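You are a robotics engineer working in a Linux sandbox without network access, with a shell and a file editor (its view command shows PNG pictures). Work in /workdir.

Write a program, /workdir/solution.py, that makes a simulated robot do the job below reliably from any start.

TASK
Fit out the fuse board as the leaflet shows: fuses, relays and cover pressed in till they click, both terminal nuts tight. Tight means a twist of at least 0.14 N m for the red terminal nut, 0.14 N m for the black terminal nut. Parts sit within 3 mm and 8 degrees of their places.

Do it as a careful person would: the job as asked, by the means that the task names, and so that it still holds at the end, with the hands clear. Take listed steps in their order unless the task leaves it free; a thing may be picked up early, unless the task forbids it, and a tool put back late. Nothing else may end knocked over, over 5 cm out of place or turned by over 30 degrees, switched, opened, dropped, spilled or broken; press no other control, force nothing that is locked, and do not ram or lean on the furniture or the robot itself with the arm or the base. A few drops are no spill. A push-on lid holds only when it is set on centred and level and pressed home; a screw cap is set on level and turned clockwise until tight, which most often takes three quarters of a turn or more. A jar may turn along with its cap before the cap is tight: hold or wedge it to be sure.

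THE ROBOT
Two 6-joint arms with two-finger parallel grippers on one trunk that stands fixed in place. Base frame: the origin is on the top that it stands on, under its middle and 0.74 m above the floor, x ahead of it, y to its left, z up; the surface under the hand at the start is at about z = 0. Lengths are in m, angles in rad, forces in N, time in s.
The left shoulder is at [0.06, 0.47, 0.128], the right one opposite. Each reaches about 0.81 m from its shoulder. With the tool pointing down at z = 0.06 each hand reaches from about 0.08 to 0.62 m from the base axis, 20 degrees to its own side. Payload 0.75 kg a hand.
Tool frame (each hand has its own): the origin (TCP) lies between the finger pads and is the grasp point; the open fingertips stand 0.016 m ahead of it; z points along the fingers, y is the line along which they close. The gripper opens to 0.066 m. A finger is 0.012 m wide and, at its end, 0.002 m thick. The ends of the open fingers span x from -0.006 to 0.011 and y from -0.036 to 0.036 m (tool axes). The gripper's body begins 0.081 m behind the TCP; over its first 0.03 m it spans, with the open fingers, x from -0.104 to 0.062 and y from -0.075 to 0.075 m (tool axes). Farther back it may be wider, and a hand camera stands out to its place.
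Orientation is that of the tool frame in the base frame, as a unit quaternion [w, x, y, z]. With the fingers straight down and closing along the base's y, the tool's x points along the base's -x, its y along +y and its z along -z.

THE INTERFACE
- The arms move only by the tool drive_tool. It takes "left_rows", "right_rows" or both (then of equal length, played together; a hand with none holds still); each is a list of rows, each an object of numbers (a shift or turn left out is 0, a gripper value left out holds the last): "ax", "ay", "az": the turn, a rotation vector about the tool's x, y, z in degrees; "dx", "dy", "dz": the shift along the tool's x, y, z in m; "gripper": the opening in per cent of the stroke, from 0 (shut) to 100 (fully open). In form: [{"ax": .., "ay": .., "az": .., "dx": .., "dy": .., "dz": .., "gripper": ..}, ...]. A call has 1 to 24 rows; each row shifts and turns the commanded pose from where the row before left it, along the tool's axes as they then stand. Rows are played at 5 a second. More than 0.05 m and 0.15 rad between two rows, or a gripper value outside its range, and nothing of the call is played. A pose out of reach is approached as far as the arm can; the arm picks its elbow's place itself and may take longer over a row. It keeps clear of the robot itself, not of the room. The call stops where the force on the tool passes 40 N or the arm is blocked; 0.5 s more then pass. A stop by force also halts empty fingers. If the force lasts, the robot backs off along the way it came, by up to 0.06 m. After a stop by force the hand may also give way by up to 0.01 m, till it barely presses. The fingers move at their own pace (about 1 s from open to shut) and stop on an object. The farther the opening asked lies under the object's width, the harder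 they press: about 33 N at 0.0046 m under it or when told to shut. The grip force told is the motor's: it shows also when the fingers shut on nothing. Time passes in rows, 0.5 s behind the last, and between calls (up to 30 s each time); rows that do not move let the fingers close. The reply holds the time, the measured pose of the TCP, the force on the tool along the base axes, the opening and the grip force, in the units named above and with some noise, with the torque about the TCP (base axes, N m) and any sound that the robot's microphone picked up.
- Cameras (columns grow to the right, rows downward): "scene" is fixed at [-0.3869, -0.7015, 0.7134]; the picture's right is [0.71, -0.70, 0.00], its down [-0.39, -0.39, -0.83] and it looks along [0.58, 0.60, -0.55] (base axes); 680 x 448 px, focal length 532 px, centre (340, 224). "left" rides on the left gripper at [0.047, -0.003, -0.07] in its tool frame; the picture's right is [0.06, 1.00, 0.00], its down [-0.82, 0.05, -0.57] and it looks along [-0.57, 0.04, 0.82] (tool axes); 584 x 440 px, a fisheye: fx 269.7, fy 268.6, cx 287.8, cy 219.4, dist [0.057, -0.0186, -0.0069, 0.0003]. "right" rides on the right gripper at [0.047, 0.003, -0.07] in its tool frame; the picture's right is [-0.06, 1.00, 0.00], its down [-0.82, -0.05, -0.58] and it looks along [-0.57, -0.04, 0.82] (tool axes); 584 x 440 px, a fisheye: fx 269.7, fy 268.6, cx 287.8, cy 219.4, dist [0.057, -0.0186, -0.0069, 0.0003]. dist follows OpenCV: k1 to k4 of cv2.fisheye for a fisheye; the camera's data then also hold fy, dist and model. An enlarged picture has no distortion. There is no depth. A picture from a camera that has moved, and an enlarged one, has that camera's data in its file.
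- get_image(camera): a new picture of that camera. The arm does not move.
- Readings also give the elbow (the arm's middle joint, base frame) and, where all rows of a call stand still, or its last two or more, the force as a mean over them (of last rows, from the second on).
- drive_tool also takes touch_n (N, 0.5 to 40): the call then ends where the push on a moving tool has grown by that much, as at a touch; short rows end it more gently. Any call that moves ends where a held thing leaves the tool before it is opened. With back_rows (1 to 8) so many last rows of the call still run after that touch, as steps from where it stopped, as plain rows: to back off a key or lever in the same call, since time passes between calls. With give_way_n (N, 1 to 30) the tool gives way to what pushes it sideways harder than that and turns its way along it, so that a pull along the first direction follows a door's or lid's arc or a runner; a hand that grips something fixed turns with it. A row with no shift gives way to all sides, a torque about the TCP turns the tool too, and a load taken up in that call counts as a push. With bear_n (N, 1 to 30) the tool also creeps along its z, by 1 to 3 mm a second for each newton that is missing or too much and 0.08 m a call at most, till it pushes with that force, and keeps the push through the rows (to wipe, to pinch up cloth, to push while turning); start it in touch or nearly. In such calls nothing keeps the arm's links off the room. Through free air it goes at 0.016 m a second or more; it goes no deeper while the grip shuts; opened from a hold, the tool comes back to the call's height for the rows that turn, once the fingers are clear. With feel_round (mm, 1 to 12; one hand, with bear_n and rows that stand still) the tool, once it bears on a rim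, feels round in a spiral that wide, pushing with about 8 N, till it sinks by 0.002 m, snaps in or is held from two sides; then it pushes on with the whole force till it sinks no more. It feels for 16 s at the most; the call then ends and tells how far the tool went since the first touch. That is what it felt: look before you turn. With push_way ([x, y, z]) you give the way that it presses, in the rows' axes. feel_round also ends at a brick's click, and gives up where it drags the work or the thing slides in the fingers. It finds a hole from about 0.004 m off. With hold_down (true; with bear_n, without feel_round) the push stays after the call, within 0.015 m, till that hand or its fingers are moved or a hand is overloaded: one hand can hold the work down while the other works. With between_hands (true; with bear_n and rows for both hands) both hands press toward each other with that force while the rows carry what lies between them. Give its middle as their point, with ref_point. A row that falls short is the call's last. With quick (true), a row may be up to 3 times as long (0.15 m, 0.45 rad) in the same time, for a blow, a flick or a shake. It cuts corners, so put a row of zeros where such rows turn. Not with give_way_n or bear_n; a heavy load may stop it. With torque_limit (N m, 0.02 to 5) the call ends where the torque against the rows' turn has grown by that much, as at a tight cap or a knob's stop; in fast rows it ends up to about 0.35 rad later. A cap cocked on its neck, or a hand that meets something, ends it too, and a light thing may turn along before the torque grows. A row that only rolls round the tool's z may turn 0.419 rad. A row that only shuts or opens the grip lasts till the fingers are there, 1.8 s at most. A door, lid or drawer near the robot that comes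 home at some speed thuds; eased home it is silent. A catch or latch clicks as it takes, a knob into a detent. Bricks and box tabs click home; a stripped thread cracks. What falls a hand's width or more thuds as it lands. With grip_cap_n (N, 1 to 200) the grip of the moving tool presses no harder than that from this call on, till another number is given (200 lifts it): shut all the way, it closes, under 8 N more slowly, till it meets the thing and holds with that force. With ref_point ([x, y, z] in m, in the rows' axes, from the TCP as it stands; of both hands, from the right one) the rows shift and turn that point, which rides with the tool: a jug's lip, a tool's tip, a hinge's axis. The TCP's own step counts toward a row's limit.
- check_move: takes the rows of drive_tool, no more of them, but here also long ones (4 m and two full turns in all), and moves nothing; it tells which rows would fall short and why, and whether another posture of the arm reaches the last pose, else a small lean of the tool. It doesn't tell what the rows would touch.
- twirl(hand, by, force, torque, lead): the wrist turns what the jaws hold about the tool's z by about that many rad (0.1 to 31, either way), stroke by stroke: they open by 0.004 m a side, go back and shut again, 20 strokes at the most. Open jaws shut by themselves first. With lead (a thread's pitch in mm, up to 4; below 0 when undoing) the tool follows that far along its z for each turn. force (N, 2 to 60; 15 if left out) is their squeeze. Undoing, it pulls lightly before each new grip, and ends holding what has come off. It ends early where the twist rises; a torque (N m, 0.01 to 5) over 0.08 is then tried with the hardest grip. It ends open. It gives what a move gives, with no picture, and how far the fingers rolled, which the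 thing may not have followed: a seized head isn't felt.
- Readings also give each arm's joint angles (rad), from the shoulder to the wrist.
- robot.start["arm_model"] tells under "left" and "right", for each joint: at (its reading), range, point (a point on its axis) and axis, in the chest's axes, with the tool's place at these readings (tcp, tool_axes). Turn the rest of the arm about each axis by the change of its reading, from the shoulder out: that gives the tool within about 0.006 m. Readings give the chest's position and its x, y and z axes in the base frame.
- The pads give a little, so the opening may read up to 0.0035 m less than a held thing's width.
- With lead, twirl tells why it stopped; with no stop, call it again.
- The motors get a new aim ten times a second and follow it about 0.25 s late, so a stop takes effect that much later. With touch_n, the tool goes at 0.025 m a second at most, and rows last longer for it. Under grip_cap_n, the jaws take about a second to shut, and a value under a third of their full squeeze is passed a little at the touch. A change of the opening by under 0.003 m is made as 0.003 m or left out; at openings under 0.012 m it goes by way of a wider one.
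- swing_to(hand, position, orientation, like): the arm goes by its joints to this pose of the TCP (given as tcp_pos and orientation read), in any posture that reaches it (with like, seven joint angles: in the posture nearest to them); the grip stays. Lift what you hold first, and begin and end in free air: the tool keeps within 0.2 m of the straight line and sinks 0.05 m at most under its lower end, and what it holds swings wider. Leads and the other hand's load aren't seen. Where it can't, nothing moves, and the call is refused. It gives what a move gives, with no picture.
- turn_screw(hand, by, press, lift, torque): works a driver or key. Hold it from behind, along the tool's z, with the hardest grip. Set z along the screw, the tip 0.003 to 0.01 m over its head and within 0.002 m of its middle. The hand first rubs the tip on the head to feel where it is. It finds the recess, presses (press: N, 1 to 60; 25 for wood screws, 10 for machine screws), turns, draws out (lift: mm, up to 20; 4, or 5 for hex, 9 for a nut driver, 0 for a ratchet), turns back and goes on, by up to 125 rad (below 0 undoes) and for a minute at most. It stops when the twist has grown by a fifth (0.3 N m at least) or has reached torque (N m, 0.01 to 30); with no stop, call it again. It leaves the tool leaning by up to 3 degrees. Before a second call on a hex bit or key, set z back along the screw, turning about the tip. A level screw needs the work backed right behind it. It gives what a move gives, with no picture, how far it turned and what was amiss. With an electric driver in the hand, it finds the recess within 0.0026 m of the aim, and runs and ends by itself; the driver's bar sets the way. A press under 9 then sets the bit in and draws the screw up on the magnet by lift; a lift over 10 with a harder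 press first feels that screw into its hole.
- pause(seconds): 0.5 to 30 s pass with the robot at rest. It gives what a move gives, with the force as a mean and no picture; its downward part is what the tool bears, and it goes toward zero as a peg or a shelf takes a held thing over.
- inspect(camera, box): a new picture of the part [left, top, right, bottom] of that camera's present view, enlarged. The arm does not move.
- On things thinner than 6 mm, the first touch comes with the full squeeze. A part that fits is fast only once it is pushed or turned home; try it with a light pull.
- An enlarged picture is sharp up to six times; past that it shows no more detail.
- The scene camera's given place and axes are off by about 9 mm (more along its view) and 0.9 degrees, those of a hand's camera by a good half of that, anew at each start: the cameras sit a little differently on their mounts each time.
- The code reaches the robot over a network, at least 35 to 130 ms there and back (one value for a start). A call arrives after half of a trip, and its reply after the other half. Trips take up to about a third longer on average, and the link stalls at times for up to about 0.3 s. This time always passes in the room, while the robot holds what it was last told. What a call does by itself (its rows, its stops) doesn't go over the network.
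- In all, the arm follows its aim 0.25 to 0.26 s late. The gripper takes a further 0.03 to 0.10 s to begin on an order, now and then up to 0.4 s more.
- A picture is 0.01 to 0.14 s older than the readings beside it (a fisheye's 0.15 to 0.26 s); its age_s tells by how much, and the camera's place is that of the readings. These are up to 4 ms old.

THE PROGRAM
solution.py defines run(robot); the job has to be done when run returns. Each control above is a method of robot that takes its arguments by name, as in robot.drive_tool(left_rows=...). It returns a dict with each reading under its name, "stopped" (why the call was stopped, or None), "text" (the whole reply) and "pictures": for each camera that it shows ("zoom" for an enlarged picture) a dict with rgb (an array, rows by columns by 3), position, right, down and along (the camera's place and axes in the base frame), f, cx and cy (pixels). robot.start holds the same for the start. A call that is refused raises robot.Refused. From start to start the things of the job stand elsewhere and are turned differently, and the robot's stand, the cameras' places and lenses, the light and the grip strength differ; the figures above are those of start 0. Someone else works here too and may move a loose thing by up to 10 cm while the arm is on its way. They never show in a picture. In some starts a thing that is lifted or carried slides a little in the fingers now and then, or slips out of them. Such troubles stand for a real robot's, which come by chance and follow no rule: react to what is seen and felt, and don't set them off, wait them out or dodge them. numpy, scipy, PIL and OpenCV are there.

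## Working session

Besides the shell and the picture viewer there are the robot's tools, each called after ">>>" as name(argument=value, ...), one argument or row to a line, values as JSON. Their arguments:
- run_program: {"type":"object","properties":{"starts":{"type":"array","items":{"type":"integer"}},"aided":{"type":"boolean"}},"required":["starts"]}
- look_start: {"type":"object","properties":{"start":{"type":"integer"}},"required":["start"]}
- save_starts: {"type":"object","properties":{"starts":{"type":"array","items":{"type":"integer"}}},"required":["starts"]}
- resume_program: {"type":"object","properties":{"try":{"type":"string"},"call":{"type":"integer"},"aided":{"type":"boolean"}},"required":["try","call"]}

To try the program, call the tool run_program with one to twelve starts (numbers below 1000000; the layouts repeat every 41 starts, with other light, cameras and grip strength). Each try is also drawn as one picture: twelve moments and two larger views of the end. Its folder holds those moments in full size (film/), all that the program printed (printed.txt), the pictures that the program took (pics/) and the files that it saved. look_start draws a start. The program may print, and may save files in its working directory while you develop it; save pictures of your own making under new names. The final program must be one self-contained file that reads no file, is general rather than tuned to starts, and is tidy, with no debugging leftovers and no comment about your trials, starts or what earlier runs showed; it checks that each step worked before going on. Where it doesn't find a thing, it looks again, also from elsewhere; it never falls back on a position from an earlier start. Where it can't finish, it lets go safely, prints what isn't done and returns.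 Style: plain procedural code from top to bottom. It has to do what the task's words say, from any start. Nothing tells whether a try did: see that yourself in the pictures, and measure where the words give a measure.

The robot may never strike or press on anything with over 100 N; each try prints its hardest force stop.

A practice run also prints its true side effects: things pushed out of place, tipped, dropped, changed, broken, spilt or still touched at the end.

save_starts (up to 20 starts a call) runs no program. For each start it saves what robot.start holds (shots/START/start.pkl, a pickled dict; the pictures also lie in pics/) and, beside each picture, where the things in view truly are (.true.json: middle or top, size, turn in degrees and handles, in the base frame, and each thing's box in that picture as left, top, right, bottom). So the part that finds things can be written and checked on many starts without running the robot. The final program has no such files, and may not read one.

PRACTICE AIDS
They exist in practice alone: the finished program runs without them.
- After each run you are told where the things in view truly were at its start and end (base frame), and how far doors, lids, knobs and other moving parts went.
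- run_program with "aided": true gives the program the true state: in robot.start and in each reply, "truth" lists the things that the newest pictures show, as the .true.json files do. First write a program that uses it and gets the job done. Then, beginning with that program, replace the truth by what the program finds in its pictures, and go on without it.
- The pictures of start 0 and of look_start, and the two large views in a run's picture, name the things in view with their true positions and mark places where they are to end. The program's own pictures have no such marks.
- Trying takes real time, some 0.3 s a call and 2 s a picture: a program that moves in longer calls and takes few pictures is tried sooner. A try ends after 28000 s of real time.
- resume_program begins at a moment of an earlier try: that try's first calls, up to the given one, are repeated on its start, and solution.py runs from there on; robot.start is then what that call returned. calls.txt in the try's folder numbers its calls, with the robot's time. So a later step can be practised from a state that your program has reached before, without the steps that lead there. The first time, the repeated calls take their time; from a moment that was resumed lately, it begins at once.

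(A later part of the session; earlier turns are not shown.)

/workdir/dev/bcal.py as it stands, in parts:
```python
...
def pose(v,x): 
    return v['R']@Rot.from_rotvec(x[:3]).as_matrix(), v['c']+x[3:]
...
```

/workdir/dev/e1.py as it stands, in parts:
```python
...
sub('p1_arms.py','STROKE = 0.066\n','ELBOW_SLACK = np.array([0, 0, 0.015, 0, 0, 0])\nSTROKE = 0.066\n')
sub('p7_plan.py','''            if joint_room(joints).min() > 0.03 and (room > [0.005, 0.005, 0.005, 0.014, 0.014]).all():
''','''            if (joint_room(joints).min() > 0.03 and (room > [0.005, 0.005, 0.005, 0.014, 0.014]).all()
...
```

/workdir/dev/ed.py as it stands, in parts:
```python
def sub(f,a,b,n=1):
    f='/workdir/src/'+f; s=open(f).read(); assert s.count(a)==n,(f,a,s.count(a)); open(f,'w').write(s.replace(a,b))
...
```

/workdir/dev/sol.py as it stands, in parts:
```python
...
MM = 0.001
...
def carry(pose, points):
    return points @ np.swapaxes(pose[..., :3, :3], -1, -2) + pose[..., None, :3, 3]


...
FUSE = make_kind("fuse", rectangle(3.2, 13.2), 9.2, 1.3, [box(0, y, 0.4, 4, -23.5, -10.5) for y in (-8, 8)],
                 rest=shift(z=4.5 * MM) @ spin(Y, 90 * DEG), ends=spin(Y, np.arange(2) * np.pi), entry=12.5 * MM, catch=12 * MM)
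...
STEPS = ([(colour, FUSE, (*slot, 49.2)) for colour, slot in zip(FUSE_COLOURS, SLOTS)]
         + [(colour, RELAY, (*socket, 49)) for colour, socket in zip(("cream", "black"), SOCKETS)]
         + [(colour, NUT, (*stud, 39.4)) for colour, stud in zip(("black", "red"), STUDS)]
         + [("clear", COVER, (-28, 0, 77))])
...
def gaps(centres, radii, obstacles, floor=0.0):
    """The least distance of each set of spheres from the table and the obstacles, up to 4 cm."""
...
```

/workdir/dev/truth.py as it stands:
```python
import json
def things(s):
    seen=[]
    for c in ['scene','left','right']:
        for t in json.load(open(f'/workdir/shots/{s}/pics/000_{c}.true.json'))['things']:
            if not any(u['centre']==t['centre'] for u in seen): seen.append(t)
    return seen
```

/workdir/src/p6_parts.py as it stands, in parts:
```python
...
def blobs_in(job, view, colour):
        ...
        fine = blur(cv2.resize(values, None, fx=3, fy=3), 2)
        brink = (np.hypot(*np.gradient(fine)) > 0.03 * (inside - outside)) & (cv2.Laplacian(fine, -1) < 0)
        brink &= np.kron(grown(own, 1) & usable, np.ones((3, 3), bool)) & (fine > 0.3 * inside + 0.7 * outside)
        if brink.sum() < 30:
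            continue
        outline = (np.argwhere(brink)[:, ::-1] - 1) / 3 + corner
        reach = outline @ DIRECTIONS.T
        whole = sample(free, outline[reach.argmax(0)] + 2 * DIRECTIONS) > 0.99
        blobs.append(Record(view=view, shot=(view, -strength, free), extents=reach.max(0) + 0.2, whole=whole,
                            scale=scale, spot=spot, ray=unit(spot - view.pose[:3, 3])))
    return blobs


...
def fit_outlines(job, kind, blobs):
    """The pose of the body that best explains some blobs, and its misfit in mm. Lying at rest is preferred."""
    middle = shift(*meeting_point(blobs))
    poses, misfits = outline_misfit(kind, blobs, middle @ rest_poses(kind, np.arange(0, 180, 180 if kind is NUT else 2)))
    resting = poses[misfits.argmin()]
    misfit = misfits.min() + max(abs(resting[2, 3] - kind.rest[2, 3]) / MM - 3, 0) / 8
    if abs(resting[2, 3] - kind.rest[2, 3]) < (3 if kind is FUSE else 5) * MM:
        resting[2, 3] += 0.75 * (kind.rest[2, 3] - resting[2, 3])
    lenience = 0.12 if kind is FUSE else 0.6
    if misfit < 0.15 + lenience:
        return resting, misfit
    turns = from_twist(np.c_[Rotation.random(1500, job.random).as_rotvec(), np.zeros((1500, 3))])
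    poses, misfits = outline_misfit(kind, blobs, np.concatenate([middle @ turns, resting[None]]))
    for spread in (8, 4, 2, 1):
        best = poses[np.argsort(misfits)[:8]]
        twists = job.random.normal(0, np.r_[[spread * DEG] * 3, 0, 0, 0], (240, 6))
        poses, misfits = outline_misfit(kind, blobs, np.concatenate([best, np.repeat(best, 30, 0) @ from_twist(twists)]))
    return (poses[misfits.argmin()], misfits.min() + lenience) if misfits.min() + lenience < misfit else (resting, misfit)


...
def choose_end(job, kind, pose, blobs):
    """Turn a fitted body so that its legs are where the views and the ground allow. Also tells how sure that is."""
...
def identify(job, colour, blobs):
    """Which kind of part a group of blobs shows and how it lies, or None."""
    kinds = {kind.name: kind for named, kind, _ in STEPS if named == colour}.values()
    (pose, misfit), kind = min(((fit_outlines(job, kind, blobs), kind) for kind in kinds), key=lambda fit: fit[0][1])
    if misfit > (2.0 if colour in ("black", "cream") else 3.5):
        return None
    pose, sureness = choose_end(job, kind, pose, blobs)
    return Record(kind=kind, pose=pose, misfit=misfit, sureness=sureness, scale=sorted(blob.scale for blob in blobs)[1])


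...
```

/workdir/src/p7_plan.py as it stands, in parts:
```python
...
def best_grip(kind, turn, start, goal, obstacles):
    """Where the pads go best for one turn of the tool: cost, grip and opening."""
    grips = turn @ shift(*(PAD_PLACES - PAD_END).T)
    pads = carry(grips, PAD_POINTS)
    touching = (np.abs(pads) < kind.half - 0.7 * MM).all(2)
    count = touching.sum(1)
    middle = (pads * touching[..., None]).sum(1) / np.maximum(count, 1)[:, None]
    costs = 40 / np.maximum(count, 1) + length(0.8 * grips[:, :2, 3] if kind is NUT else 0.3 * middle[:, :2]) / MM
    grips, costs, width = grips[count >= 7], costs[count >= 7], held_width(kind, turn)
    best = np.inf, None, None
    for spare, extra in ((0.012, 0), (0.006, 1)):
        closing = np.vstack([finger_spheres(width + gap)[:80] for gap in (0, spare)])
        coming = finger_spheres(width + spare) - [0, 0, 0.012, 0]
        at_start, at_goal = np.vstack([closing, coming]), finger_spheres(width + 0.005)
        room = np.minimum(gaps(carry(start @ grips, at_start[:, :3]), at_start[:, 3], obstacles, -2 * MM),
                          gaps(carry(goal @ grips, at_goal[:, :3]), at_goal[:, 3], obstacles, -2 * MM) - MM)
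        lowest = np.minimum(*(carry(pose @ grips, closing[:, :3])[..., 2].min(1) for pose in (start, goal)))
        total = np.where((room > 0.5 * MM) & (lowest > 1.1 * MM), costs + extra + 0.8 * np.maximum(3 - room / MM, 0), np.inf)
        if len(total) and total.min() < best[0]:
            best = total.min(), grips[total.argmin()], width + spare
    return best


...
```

```bash
cd /workdir; grep -n "\.shot\|\.views\|views=" src/*.py; cat dev/mock.py; cat dev/ed.py dev/brief.py dev/pv.py; cat /tmp/m23.txt; ps aux --sort=-rss | head -3; du -sh runs; df -h /workdir | tail -1
```

```text
src/p6_parts.py:247:                    part.pose, part.sureness, part.scale, part.views = find.pose, find.sureness, find.scale, views
src/p6_parts.py:261:        cover.pose, cover.sureness, cover.views = fit.pose, 1.0, views
src/p6_parts.py:306:            if part.views[-1] is view and part.sureness > 0.05 and length(part.pose[:3, 3] - target) < 0.04:
src/p9_job.py:51:    parts = [Record(colour=colour, kind=kind, seat=seat, pose=None, last_place=None, fitted=False, scale=1, sureness=0, views=[None])
"""Offline stand-in for the robot: ideal motion, box renderer, no contact. mock.py START [tail]"""
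import os; os.environ['OMP_NUM_THREADS']='1'; os.environ['OPENBLAS_NUM_THREADS']='1'
import sys,pickle,time,json; sys.path.insert(0,'/workdir/dev')
import numpy as np, cv2
from truth import things
G={'__name__':'sol'}; exec(compile(open('/workdir/solution.py').read(),'solution.py','exec'),G); globals().update({k:v for k,v in G.items() if k not in('__name__','sys','os')})
RGB=dict(red=(1,.28,.26),orange=(1.15,.55,.2),yellow=(1.14,.97,.15),green=(.28,.75,.36),blue=(.27,.48,1),cream=(1.05,1.01,.89),black=(.3,.3,.3),clear=(.7,.78,.8))
class Mock:
    class Refused(Exception): pass
    def __init__(s,S):
        s.start=pickle.load(open(f'/workdir/shots/{S}/start.pkl','rb')); s.t=0; s.r=np.random.default_rng(S); s.n=0; s.np=0; s.turned=0
        s.A={n:make_arm(s,n,sd,[]) for n,sd in (('left',1),('right',-1))}
        for a in s.A.values(): a.pose=tool_pose(a); a.hold=None
        s.board=pickle.load(open('/tmp/boards.pkl','rb'))[S]; s.P=[]; s.leaf=on_table(0.62,0,-90*DEG)@LEAFLET_SHEET
        for t in things(S):
            c=np.array(t['centre']); nm=t['name']
            if nm=='leaflet': s.leaf=on_table(c[0],c[1],t['yaw']*DEG)@LEAFLET_SHEET; continue
            K=COVER if 'cover' in nm else {'fuse':FUSE,'relay':RELAY,'nut':NUT}[nm.split()[-1]]
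            mid=(K.skin.min(0)+K.skin.max(0))/2
            R=spin(Z,t['yaw']*DEG+(np.pi*s.r.integers(2) if t['tilt']==90 else 0))@spin(Y,t['tilt']*DEG)
            if K is FUSE and t['tilt']==90 and c[2]>0.013: R=R@spin(Z,np.pi/2)
            s.P.append(Record(kind=K,colour='clear' if K is COVER else nm.split()[0],pose=shift(*c)@R@shift(*-mid)))
        pic=s.start['pictures']['left']; s.lens=make_view(s.A['left'],pic).lens
        s.rays=sight_rays(s.lens,np.stack(np.meshgrid(np.arange(584.),np.arange(440.)),-1)).astype(np.float32)
    def reply(s,text='',stop=None):
        d=dict(t=s.t,stopped=stop,text=text,pictures={},heard=text)
        for n,a in s.A.items():
            x,y,z,w=Rotation.from_matrix(a.pose[:3,:3]).as_quat()
            d.update({n+'_orientation':[w,x,y,z],n+'_tcp_pos':a.pose[:3,3],n+'_grip_width':a.width,n+'_wrist_force':[0,0,0],n+'_wrist_torque':[0,0,.35*(s.turned>38)]})
        return d
    def drive_tool(s,left_rows=None,right_rows=None,**kw):
        a=s.A['left' if left_rows else 'right']; rows=left_rows or right_rows; text=''; s.n+=1; assert len(rows)<=24
        for r in rows:
            tw=np.array([r.get(k,0) for k in('ax','ay','az','dx','dy','dz')])*np.repeat([DEG,1],3); assert length(tw[:3])<=.42 and length(tw[3:])<=.05
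            a.cmd=getattr(a,'cmd',a.pose)@from_twist(tw); a.pose=a.cmd; s.t+=.2
            if 'feel_round' in kw: return s.reply('','sank')
            if 'gripper' in r:
                w=r['gripper']/100*STROKE
                if a.hold and w>a.width+1e-3:
                    p=a.hold[0]; a.hold=None
                    if hasattr(p,'snap'): p.pose=p.snap
                    if p.pose[2,3]<p.kind.rest[2,3]+0.004: p.pose[2,3]=p.kind.rest[2,3]
                if not a.hold:
                    for p in s.P:
                        h=inverse(a.pose)@p.pose; wd=held_width(p.kind,inverse(h))
                        if w<wd<=a.width+1e-3 and length(h[:3,3]-[.0045,0,.012])<.02:
                            h[1,3]=0; a.hold=p,h; w=wd-.001
                    a.width=w
            if a.hold:
                p,h=a.hold; q=inverse(s.board)@a.pose@h
                if p.kind is NUT:
                    if not .036<q[2,3]<.05 or abs(q[0,3]-.11)>.01: s.turned=0
                    elif abs(tw[2])>.02:
                        s.turned+=tw[2]; h[2,3]+=min(tw[2]/6.28*.001,max(q[2,3]-.0394,0)); p.pose=a.pose@h
                        if s.turned>38 and 'torque_limit' in kw: return s.reply('','torque')
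                for c,k,seat in STEPS:
                    if k is p.kind and length(q[:2,3]-np.array(seat[:2])*MM)<.009 and q[2,3]<seat[2]*MM-.0003:
                        a.pose=shift(z=seat[2]*MM-q[2,3])@a.pose; ok=q[2,3]<seat[2]*MM-.006 and k is not NUT and not hasattr(p,'snap'); text='snap' if ok else text; ok and setattr(p,'snap',shift(*(s.board@np.r_[np.array(seat)*MM,1])[:3]-(a.pose@h)[:3,3])@a.pose@h)
                p.pose=a.pose@h
        s.t+=.5; return s.reply(text)
    def check_move(s,left_rows=None,right_rows=None):
        a=s.A['left' if left_rows else 'right']; T=getattr(a,'cmd',a.pose); s.nc=getattr(s,'nc',0)+1; assert len(left_rows or right_rows)<=24
        for r in left_rows or right_rows:
            T=T@from_twist(np.array([r.get(k,0) for k in('ax','ay','az','dx','dy','dz')])*np.repeat([DEG,1],3))
            W=carry(shift(-.06,-.47*a.side)@T,np.array([[0,.034,-.078],[0,0,-.078],[0,-.034,-.078],[0,.035,-.015],[0,-.035,-.015]]))
            if (length(W-np.clip(W,[0,0,-1],[0,0,.042]))<[.156,.156,.156,.133,.133]).any(): return dict(text='would fall short')
        return dict(text='every row is in reach')
    def pause(s,seconds): s.t+=seconds; return s.reply()
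    def twirl(s,hand,**kw):
        a=s.A[hand]; s.t+=10
        for p in s.P:
            if p.kind is NUT and length(p.pose[:2,3]-a.pose[:2,3])<.012 and abs(p.pose[2,3]-a.pose[2,3])<.03:
                dz=[st for c,k,st in STEPS if k is NUT][0][2]*MM-p.pose[2,3]; p.pose[2,3]+=dz; a.pose=a.cmd=shift(z=dz)@a.pose
        a.hold=None; a.width=.032; return s.reply('the twist rose to 0.3 N m')
    def get_image(s,camera):
        a=s.A[camera]; C=a.pose@a.mount; s.np+=1; o=C[:3,3]; d=s.rays@C[:3,:3].T.astype(np.float32)
        depth=np.where(d[...,2]<0,-o[2]/np.minimum(d[...,2],-1e-6),9).astype(np.float32); im=np.ones((440,584,3),np.float32)*np.where(depth<3,1,.7)[...,None].astype(np.float32)
        def solid(pose,b,col):
            q=carry(inverse(C)@pose,box_corners(b))
            if (unit(q)[:,2]<.1).any(): return
            u=project(s.lens,q); m=3+int(np.ptp(u,axis=0).max()*.15); lo=np.maximum(u.min(0).astype(int)-m,0); hi=np.maximum(u.max(0).astype(int)+m,0); c=np.s_[lo[1]:hi[1],lo[0]:hi[0]]
            I=inverse(pose); oo=I[:3,:3]@o+I[:3,3]; dd=d[c]@I[:3,:3].T+1e-9
            if dd.size==0: return
            t=(b[:,None,None]-oo)/dd; near=t.min(0); t0=near.max(-1); hit=(t0<t.max(0).min(-1))&(t0<depth[c])
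            depth[c][hit]=t0[hit]; im[c][hit]=(.65+.35*np.abs(pose[2,:3]))[near.argmax(-1)[hit]][:,None]*col
        for b in BOARD_SOLIDS: solid(s.board,b,(.3,.3,.3))
        for b in RACK_SOLIDS: solid(s.board,b,RGB['cream'])
        for p in s.P:
            b=p.kind.solids[0].copy()
            if p.kind is NUT:
                for k in range(6): solid(p.pose@spin(Z,k*30*DEG),box(0,0,11.6,3.2,-6,6),RGB[p.colour]); solid(p.pose@spin(Z,k*30*DEG),box(0,0,3.1,.85,5,6.05),(.05,.05,.05))
            else: solid(p.pose,b-np.array([[-1],[1]])*.0003,(.45,.45,.45) if p.kind is COVER else RGB[p.colour])
            for b in p.kind.solids[1:]: solid(p.pose,b,(1.35,1.35,1.35) if p.kind is FUSE else (.7,.5,.15) if p.kind is RELAY else RGB[p.colour])
        rgb=np.clip(cv2.GaussianBlur(im,(0,0),.7)*170+s.r.normal(0,2,im.shape),0,255).astype(np.uint8)
        pic=dict(s.start['pictures'][camera],rgb=rgb,position=o,right=C[:3,0],down=C[:3,1],along=C[:3,2]); s.last=rgb
        return dict(pictures={camera:pic})
def patch(M):
    def sight_board(job,view):
        job.board=M.board; job.board_place=np.zeros(3); job.fixtures['board']=M.board,BOARD_SOLIDS+RACK_SOLIDS; job.sightings.append(Record(arm=view.arm,of_board=True))
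    def find_leaflet(job,views): job.fixtures['leaflet'],job.leaflet_found=(M.leaf,[LEAFLET_SOLID]),True
    G.update(sight_board=sight_board,find_leaflet=find_leaflet,fit_board=lambda job,view,wide=False:Record(pose=M.board,share=1,matched=500),add_sighting=lambda *a:None,calibrate=lambda job:None)
if __name__=='__main__':
    os.makedirs('/tmp/mock',exist_ok=True); os.chdir('/tmp/mock')
    for S in map(int,sys.argv[1:]):
        M=Mock(S); patch(M); t0=time.time()
        try: G['run'](M)
        finally: cv2.imwrite('/workdir/view/m.png',M.last[...,::-1]) if hasattr(M,'last') else 0
        ok=sum(any(p.kind is k and p.colour==c and length((inverse(M.board)@p.pose)[:3,3]-np.array(seat)*MM)<.003 for p in M.P) for c,k,seat in STEPS)
        print('== start',S,'seated',ok,'calls',M.n,'pics',M.np,'t %.0f real %.0f MB %d checks %d'%(M.t,time.time()-t0,__import__('resource').getrusage(0).ru_maxrss/1024,getattr(M,'nc',0)),flush=True)
def sub(f,a,b,n=1):
    f='/workdir/src/'+f; s=open(f).read(); assert s.count(a)==n,(f,a,s.count(a)); open(f,'w').write(s.replace(a,b))
def func(f,name,new):
    """replace top-level def name (up to the next top-level statement)"""
    import re
    f='/workdir/src/'+f; s=open(f).read(); m=re.search(r'^def %s\(.*?(?=^\S|\Z)'%name,s,re.S|re.M); assert m,(f,name)
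    tail='\n\n\n' if m.end()<len(s) else '\n'
    open(f,'w').write(s[:m.start()]+(new.strip('\n')+tail if new.strip() else '')+s[m.end():])
def app(f,t): open('/workdir/src/'+f,'a').write(t)
import sys,re
for d in sys.argv[1:]:
    print('==',d)
    for l in open(f'/workdir/runs/{d}/printed.txt'):
        l=l.rstrip(); w=l.split()
        if not w: continue
        if w[0]=='PART': print('\n'+' '.join(w[1:]),end=' ')
        elif w[0]=='stage': print('stage(cpu%s)'%w[-1],end=' ')
        elif w[0]=='pick': print(w[2][0]+w[4],end=' ')
        elif w[0]=='felt': print('felt',end=' ')
        elif w[0]=='twist': print('twist',w[-1],end=' ')
        elif w[0]=='search': print('search',l.split('missing')[1],end=' ')
        elif w[0]=='inhand':
            v=[float(x) for x in l.split('[')[1].split(']')[0].split()]
            if abs(v[1])>3 or max(map(abs,v[3:]))>2.5: print('SLID',w[1],w[2],[round(x) for x in v],end=' ')
        elif w[0] not in('CK','exam','refit','board','lined','crept','pressed','RECOVER'): print('\n   ',l[:170],end=' ')
    print()
"""pv.py RUN n n ... (two numbers with a dash: range): contact sheet of the program's pictures, by call number. -z: zoom on the fingers"""
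from off import *
import sys,json
def pics(run):
    L=[l.split() for l in open(f'/workdir/runs/{run}/log.txt') if ' get_image ' in l]
    F=sorted((f for f in glob.glob(f'/workdir/runs/{run}/pics/*.png') if not f.split('/')[-1].startswith('000')),key=lambda f:int(f.split('/')[-1].split('_')[0]))
    return {int(l[0]):(f,l[4].split('<')[2]) for l,f in zip(L,F[-len(L):] if len(F)>len(L)+1 else F)}
def view_of(run,n,job):
    f,_=pics(run)[n]; pic=json.load(open(f[:-4]+'.json')); pic['rgb']=cv2.imread(f)[...,::-1]; arm=job.arms['right' in f]
    w=[l for l in open(f'/workdir/runs/{run}/log.txt') if ' drive_tool '+arm.name in l and int(l.split()[0])<n][-1]
    arm.width=float(w.split('] ')[3].split()[0]); v=make_view(arm,pic); arm.joints=v.joints; v.balanced=balanced(job,v); v.blobs={}; return v
if __name__=='__main__':
    ims=[]; z='-z' in sys.argv
    for a in sys.argv[1:]:
        if a=='-z': continue
        if 'start' in a: P=pics(a); continue
        lo,hi=(int(x) for x in (a.split('-')*2)[:2])
        for n in P:
            if lo<=n<=hi:
                im=(255*(cv2.imread(P[n][0])/255)**.6).astype(np.uint8)
                im=cv2.resize(im[70:240,180:405],None,fx=1.6,fy=1.6,interpolation=cv2.INTER_CUBIC) if z else im[:340,52:532].copy()
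                cv2.putText(im,f"{n} {P[n][1]}",(5,20),0,.6,(0,255,255),2); ims.append(im)
    sheet(ims,4 if z else 3)
USER       PID %CPU %MEM    VSZ   RSS TTY      STAT START   TIME COMMAND
1.5G	runs
/dev/vda        252G  4.1G   78G   6% /
```

```bash
cd /workdir; pkill -f mock.py; ls runs | tail -12; cd dev; python3 brief.py $(ls ../runs | grep 033)
```

```text
029_start3
029_start5
030_start10
030_start13
030_start3
030_start4
031_start3
032_start3
033_start23
033_start35
033_start4
033_start7
== 033_start23
search  ['blackterminal nut'] 
0 blue fuse 118@286 l4.2 felt 
1 red fuse 151@341 r6.5 
    Setback with the red fuse: it is not where it was. 
1 red fuse 159@362 stage(cpu35) r3.6 r5.3 felt 
2 orange fuse 213@480 stage(cpu13) l3.6 l5.5 felt 
3 green fuse 270@573 l5.5 
4 yellow fuse 302@614 stage(cpu14) l3.6 l5.7 
5 green fuse 357@697 stage(cpu22) l6.7 
    Setback with the green fuse: the left arm was stopped: stopped in row 3 (left hand): the force on the tool passed its limit at 57 N (the readings are from after the stop) 
5 green fuse 387@741 stage(cpu16) l7.0 
    Setback with the green fuse: the left arm was stopped: stopped in row 3 (left hand): the force on the tool passed its limit at 55 N (the readings are from after the stop) 
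5 green fuse 417@773 stage(cpu15) l7.0 
    Setback with the green fuse: the left arm was stopped: stopped in row 3 (left hand): the force on the tool passed its limit at 57 N (the readings are from after the stop) 
5 green fuse 445@805 stage(cpu27) l6.7 
    Setback with the green fuse: the left arm was stopped: stopped in row 3 (left hand): the force on the tool passed its limit at 62 N (the readings are from after the stop) 
5 green fuse 488@848 
== 033_start35
search  [] 
0 blue fuse 41@99 stage(cpu6) l7.1 l4.8 felt 
1 red fuse 88@183 l8.8 felt 
2 orange fuse 115@226 stage(cpu4) l4.1 l5.6 felt 
3 green fuse 218@305 stage(cpu5) l3.7 l5.5 SLID 263@372 1.0 [0, 0, 0, 1, 0, -4] 
4 yellow fuse 275@387 l7.1 
5 green fuse 300@431 stage(cpu9) l3.6 r6.1 felt 
6 yellow fuse 343@521 l6.4 
7 orange fuse 377@572 l11.5 SLID 389@593 1.0 [0, 0, -1, 2, 0, -6] 
8 cream relay 402@614 l2.6 felt 
9 black relay 426@659 l3.4 SLID 443@683 0.78 [0, 0, 0, 1, 0, -3] felt 
10 black terminal nut 453@710 stage(cpu1) l2.2 SLID 464@730 0.55 [0, 0, 0, 3, 2, 3] r2.1 
== 033_start4
search  [] 
0 blue fuse 36@81 l5.2 
    Setback with the blue fuse: it is not where it was. 
0 blue fuse 42@94 l5.2 felt 
1 red fuse 67@142 stage(cpu5) l5.3 l5.8 felt 
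2 orange fuse 111@226 stage(cpu5) l3.6 l5.5 
3 green fuse 158@299 l5.3 
4 yellow fuse 184@341 stage(cpu11) l3.7 l6.0 felt 
5 green fuse 226@422 l10.8 felt 
6 yellow fuse 249@464 stage(cpu4) l3.8 l5.9 felt 
7 orange fuse 320@538 r5.6 felt felt 
8 cream relay 371@629 l3.5 felt 
9 black relay 404@691 l3.2 felt 
10 black terminal nut 431@736 r2.8 
== 033_start7
search  [] 
0 blue fuse 38@80 stage(cpu32) 
    Setback with the blue fuse: the fingers cannot get at it. 
0 blue fuse 43@93 stage(cpu18) r4.1 r5.3 felt 
1 red fuse 89@218 stage(cpu13) l4.2 l5.6 felt 
2 orange fuse 132@326 r10.5 felt 
3 green fuse 160@387 l5.9 felt 
4 yellow fuse 193@442 l6.1 felt 
5 green fuse 220@492 stage(cpu5) l4.1 l6.2 felt 
6 yellow fuse 317@585 l6.7 felt 
7 orange fuse 347@638 l11.5 felt 
8 cream relay 377@700 l2.8 SLID 391@723 0.74 [1, -1, 0, 1, 0, -5] felt 
9 black relay 401@744 search  [] r1.8 felt 
10 black terminal nut 425@792 search  [] r10.9 
```

```bash
cd /workdir; cat dev/t37.py dev/t22.py dev/off.py dev/truth.py
```

```text
from pv import *
from t22 import ck
def wire(im,v,pose,solid,col,sc,o):
    C=box_corners(solid); u=(pixels_of(v,carry(pose,C))-o+.5)*sc
    for i in range(8):
        for j in range(i):
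            if (C[i]!=C[j]).sum()==1: cv2.line(im,tuple((u[i]*16).astype(int)),tuple((u[j]*16).astype(int)),col,1,16,4)
def crop(v,P,r=60,sc=3):
    o=pixels_of(v,P[None,:3,3])[0].astype(int)-r
    im=np.pad(bgr(v,.8),((200,200),(200,200),(0,0)))[o[1]+200:o[1]+200+2*r,o[0]+200:o[0]+200+2*r]
    return cv2.resize(im,None,fx=sc,fy=sc,interpolation=cv2.INTER_CUBIC),o
if __name__=='__main__':
  run='033_start23'; J=ck(run,387); p=J.parts[5]; print(p.pose); ims=[]
  for n in [n for n in pics(run) if 357<n<420][:8]:
    v=view_of(run,n,J); im,o=crop(v,p.pose)
    for s in FUSE.solids: wire(im,v,p.pose,s,(255,0,255),3,o)
    for s in RACK_SOLIDS: wire(im,v,J.board,s,(255,100,0),3,o)
    ims.append(im)
  sheet(ims,3,sc=1.3)
from off import *
import io
def ck(run,n):
    K=dict(F=FUSE,R=RELAY,N=NUT,C=COVER)
    class U(pickle.Unpickler):
        def persistent_load(s,k): return K.get(k)
    return U(open(f'/workdir/runs/{run}/ck{n}.pkl','rb')).load()
if __name__=='__main__':
  J=ck('025_start2',225)
  for run in ('025_start2','026_start2'):
    st,D=pickle.load(open(f'/workdir/runs/{run}/views.pkl','rb')); job,V,st=load(f'/workdir/runs/{run}/views.pkl')
    for v,d in zip(V,D):
        if d['n']<215 or d['n']==229: continue
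        v.arm.errors=d['errors']; place_view(v); T=tool_pose(v.arm,v.joints)
        g=search_edges(NUT_HOLE,[shift(z=.005 if d['n']>220 else .03)@J.seat],(v,v.grey,v.free*0+1),24)[0]
        f=fit_edges(NUT_HOLE,g,[(v,v.grey,v.free*0+1)],[4,3,2,2],np.r_[[1e-4]*3,.004,.004,.02],.05)
        o=v.pose[:3,3]; r=unit(carry(f.pose,np.array([[0,0,.006]]))[0]-o); t=(J.seat[:2,3]-o[:2])@r[:2]/(r[:2]@r[:2])
        print(d['n'],round(f.share,2),'by axis',(o+t*r-J.seat[:3,3])*1000-[0,0,6],'by size',(f.pose[:3,3]-J.seat[:3,3])*1000,'tcp',(T[:3,3]-J.seat[:3,3])*1000,round(v.joints[5],2))
import os; os.environ['OMP_NUM_THREADS']='1'; os.environ['OPENBLAS_NUM_THREADS']='1'
import sys; sys.path.insert(0,'/workdir/dev')
import pickle,time,glob
import sol
from sol import *
np.set_printoptions(precision=2,suppress=True,linewidth=200)
def unpack(job,d):
    arm=job.arms[d['arm']=='right']; rgb=d['rgb'].astype(np.float32)
    v=Record(arm=arm,joints=d['joints'],width=d['width'],lens=d['lens'],rgb=rgb,grey=blur(np.log(rgb.mean(2)+12),0.7)); place_view(v); return v
def bgr(v,g=0.7): return np.ascontiguousarray((255*(v.rgb[:,:,::-1]/255)**g).astype(np.uint8))
def dots(im,px,col=(0,255,0),r=0.7,sc=1,o=(0,0)):
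    for u in px:
        if np.isfinite(u).all() and abs(u).max()<3000: cv2.circle(im,tuple(int(c) for c in ((u-o+.5)*sc-.5)*16),int(r*16),col,-1,16,4)
    return im
def sheet(ims,cols,name='a',sc=1):
    ims=[cv2.resize(i,None,fx=sc,fy=sc,interpolation=cv2.INTER_AREA if sc<1 else cv2.INTER_CUBIC) for i in ims]
    ims=[cv2.cvtColor(i,cv2.COLOR_GRAY2BGR) if i.ndim==2 else i for i in ims]
    H=max(i.shape[0] for i in ims);W=max(i.shape[1] for i in ims)
    ims=[cv2.copyMakeBorder(i,0,H-i.shape[0],0,W-i.shape[1],0) for i in ims]
    while len(ims)%cols: ims.append(ims[0]*0)
    cv2.imwrite(f'/workdir/view/{name}.png',np.vstack([np.hstack(ims[i:i+cols]) for i in range(0,len(ims),cols)]))
def load(path):
    st,D=pickle.load(open(path,'rb'))
    if len(st['pictures'])<3:
        for p in sorted(glob.glob('/workdir/runs/*_'+path.split('/')[-2].split('_')[1]+'/views.pkl')):
            st=pickle.load(open(p,'rb'))[0]
            if len(st['pictures'])==3: break
    robot=Record(start=st)
    job=Record(arms=[make_arm(robot,'left',1,[]),make_arm(robot,'right',-1,[])],parts=[],sightings=[],views=[],fixtures={},board_place=np.zeros(3),random=np.random.default_rng(0))
    V=[unpack(job,d) for d in D]
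    for v,d in zip(V,D): v.tag=d.get('tag')
    return job,V,st
import json
def things(s):
    seen=[]
    for c in ['scene','left','right']:
        for t in json.load(open(f'/workdir/shots/{s}/pics/000_{c}.true.json'))['things']:
            if not any(u['centre']==t['centre'] for u in seen): seen.append(t)
    return seen
```

```bash
cd /workdir; head -20 runs/033_start7/printed.txt; tail -22 runs/033_start7/printed.txt; cd dev; python3 - <<'E'
from truth import things
for t in things(7):
    if 'blue' in t['name'] or 'nut' in t['name'] or 'board' in t['name']: print(t)
E
python3 pv.py 033_start7 38-50
```

```text
  search 38@80 14 missing []
CK 38 
PART 0 blue fuse 38@80
  exam 43@93 (array([441.36, -63.23,   0.16]), 'zaxis', array([-0.95,  0.32,  0.01]), 'sure', 0.12)
  stage None cpu 32
Setback with the blue fuse: the fingers cannot get at it.
  RECOVER 43@93
CK 43 
PART 0 blue fuse 43@93
  exam 47@128 (array([441.64, -63.4 ,   4.43]), 'zaxis', array([-0.95,  0.31,  0.  ]), 'sure', 0.11)
  stage [  69.29   69.29  -69.29  450.   -100.      4.5 ] cpu 18
  pick 47@128 right cost 4.1 [127.29  -0.   127.29 -14.3    0.    -4.5 ] 0.041
    inhand 54@156 0.95 [-0.08 -0.02  0.18 -0.07  0.07 -0.11]
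    refit [ 0.55  0.02 -0.02  1.38  1.71 -0.69] w 0.0279
    inhand 56@160 0.8 [-0.15 -0.01 -0.08  0.14 -0.15 -0.  ]
  exam 64@173 (array([ 451.43, -100.3 ,    4.14]), 'zaxis', array([-0., -1., -0.]), 'sure', 0.09)
  pick 64@173 right cost 5.3 [  -0.   -144.01   -0.     14.44    0.      9.66] 0.041
    inhand 74@190 0.8 [-0.11  0.   -0.35  1.2   0.07  1.44]
    refit [ 0.46 -0.02  0.09 -2.57  0.95 -2.47] w 0.0279
    inhand 77@198 1.0 [ 0.04  0.   -0.02 -0.49 -0.26  0.26]
  exam 408@758 (array([104.16,   5.07,  22.73]), 'zaxis', array([0., 0., 1.]), 'sure', 0.22)
  pick 408@758 right cost 1.8 [127.29 127.29  -0.    -0.    -4.5   13.3 ] 0.04
    inhand 416@773 0.83 [-0.14 -0.15 -0.12  0.    1.72  0.27]
    refit [ 0.36 -0.29  0.15 -0.6  -0.5   0.09] w 0.0268
    inhand 418@777 None [-0. -0. -0.  0.  0.  0.]
    inhand 420@779 None [-0. -0. -0.  0.  0.  0.]
    board [-0.72 -1.52 -0.08]
    lined 421@780 [-0.18 -0.13  0.15  0.22 -0.3  18.75] 9 
    crept 422@783 [-0.4  -0.37  0.09 -0.1  -0.2   3.02] 9 
    felt 423@789 [-0.39 -0.14  0.1  -0.07 -0.59 -0.3 ] 10 stopped in row 2 (right hand): it sank and bears again, or i
CK 425 
PART 10 black terminal nut 425@792
  search 432@805 95 missing []
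  exam 432@805 (array([ 41.71, -75.24,   9.09]), 'zaxis', array([0., 0., 1.]), 'sure', 0.2)
  pick 432@805 right cost 10.9 [ 46.59 173.88  -0.     7.79  -4.5   10.3 ] 0.036
    inhand 443@831 None [-0.  0.  0. -0.  0.  0.]
    refit [ 0.    0.    0.   -2.01 -0.08 -0.02] w 0.0239
    inhand 445@834 1.0 [-0.    0.    0.    1.01 -0.63  0.01]
    inhand 447@835 1.0 [-0.    0.    0.   -0.02  0.03  0.04]
    board [-0.  0.  0.]
    lined 450@839 [ 0.09  0.04 -0.   -0.07  0.06 15.53] 10 
    crept 451@841 [-0.14 -0.05 -0.13  0.23 -1.55  6.35] 10 
{'name': 'blue fuse', 'centre': [0.44, -0.069, 0.005], 'size': [0.009, 0.029, 0.034], 'yaw': -19.0, 'tilt': 90, 'foot_top_z': [0.0, 0.009], 'box': [307, 152, 322, 166]}
{'name': 'red terminal nut', 'centre': [0.129, -0.244, 0.008], 'size': [0.024, 0.024, 0.016], 'yaw': -71.0, 'tilt': 0, 'foot_top_z': [0.0, 0.016], 'box': [446, 189, 457, 200]}
{'name': 'black terminal nut', 'centre': [0.125, -0.068, 0.008], 'size': [0.024, 0.024, 0.016], 'yaw': 126.0, 'tilt': 0, 'foot_top_z': [0.0, 0.016], 'box': [397, 232, 408, 244]}
```

View /workdir/view/a.png

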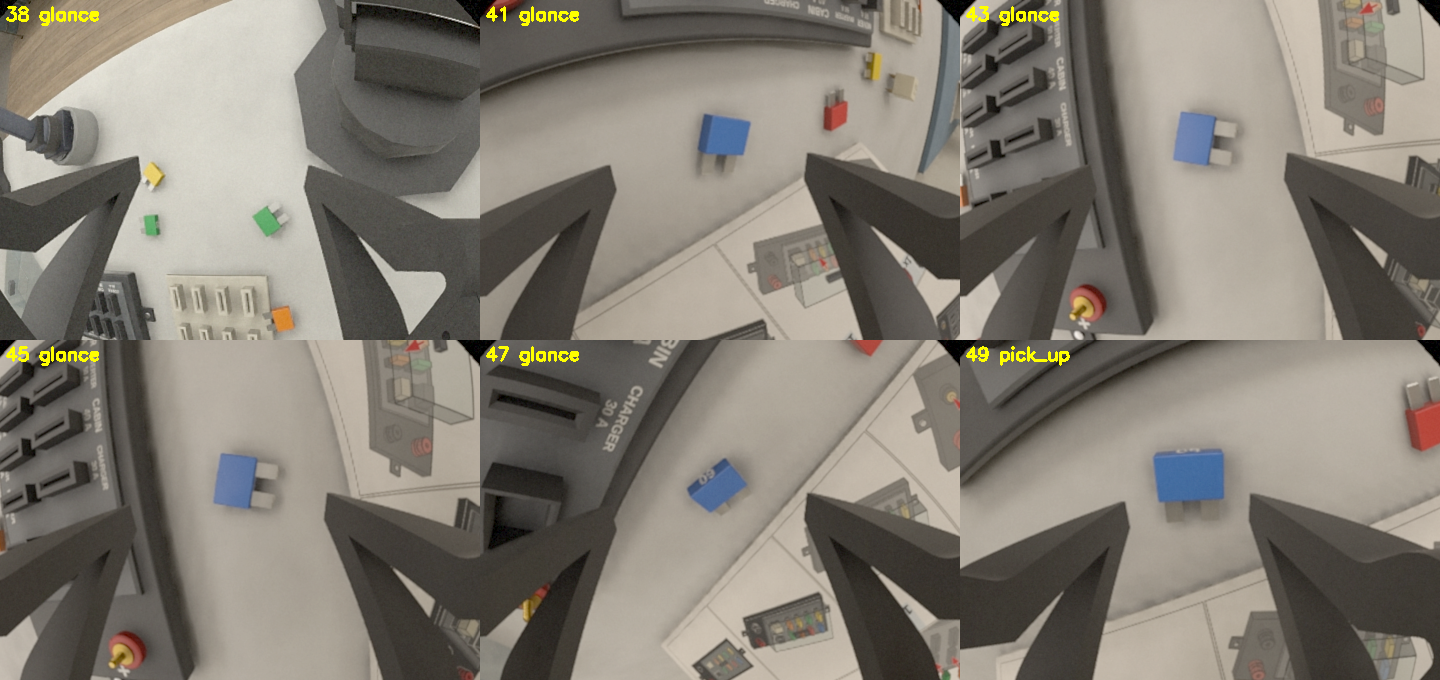

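```bash
cd /workdir/dev; cp -r ../src /tmp/src_1600; python3 - <<'E'
from ed import *
# memory
sub('p6_parts.py',"Record(view=view, shot=(view, -strength, free), extents=reach.max(0) + 0.2, whole=whole,\n                            scale=scale,","Record(view=view, extents=reach.max(0) + 0.2, whole=whole,\n                            scale=scale,")
sub('p6_parts.py',"part.pose, part.sureness, part.scale, part.views = find.pose, find.sureness, find.scale, views","part.pose, part.sureness, part.scale, part.seen_from = find.pose, find.sureness, find.scale, views[-1].pose")
sub('p6_parts.py',"cover.pose, cover.sureness, cover.views = fit.pose, 1.0, views","cover.pose, cover.sureness, cover.seen_from = fit.pose, 1.0, views[-1].pose")
sub('p6_parts.py',"if part.views[-1] is view and part.sureness","if part.seen_from is views[-1].pose and part.sureness")
sub('p9_job.py',"""    parts = [Record(colour=colour, kind=kind, seat=seat, pose=None, last_place=None, fitted=False, scale=1, sureness=0, views=[None])
             for colour, kind, seat in STEPS]""","""    parts = [Record(colour=colour, kind=kind, seat=seat, pose=None, last_place=None, fitted=False, scale=1, sureness=0,
                    seen_from=None, failed_grips=[]) for colour, kind, seat in STEPS]""")
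# nothing lies under the table
sub('p6_parts.py',"""    if abs(resting[2, 3] - kind.rest[2, 3]) < (3 if kind is FUSE else 5) * MM:
        resting[2, 3] += 0.75 * (kind.rest[2, 3] - resting[2, 3])""","""    if resting[2, 3] - kind.rest[2, 3] < (3 if kind is FUSE else 5) * MM:
        resting[2, 3] += 0.75 * (kind.rest[2, 3] - resting[2, 3])""")
sub('p6_parts.py',"""    pose, sureness = choose_end(job, kind, pose, blobs)
""","""    pose, sureness = choose_end(job, kind, pose, blobs)
    pose[2, 3] -= min(carry(pose, kind.skin)[:, 2].min() + 0.5 * MM, 0)
""")
# room for the fingers
sub('p7_plan.py',"""        room = np.minimum(gaps(carry(start @ grips, at_start[:, :3]), at_start[:, 3], obstacles, -2 * MM),
                          gaps(carry(goal @ grips, at_goal[:, :3]), at_goal[:, 3], obstacles, -2 * MM) - MM)
""","""        rooms = np.array([gaps(carry(start @ grips, at_start[:, :3]), at_start[:, 3], obstacles, -1),
                          gaps(carry(goal @ grips, at_goal[:, :3]), at_goal[:, 3], obstacles, -1) - MM]) / MM
        tightness = 1.2 * np.maximum(4 - rooms[0], 0) + 0.8 * np.maximum(3 - rooms[1], 0)
""")
sub('p7_plan.py',"np.where((room > 0.5 * MM) & (lowest > 1.1 * MM), costs + extra + 0.8 * np.maximum(3 - room / MM, 0), np.inf)","np.where((rooms.min(0) > 0.5) & (lowest > 1.1 * MM), costs + extra + tightness, np.inf)")
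E
grep -n "lowest" ../src/p7_plan.py
```

```text
57:        lowest = np.minimum(*(carry(pose @ grips, closing[:, :3])[..., 2].min(1) for pose in (start, goal)))
58:        total = np.where((rooms.min(0) > 0.5) & (lowest > 1.1 * MM), costs + extra + tightness, np.inf)
```

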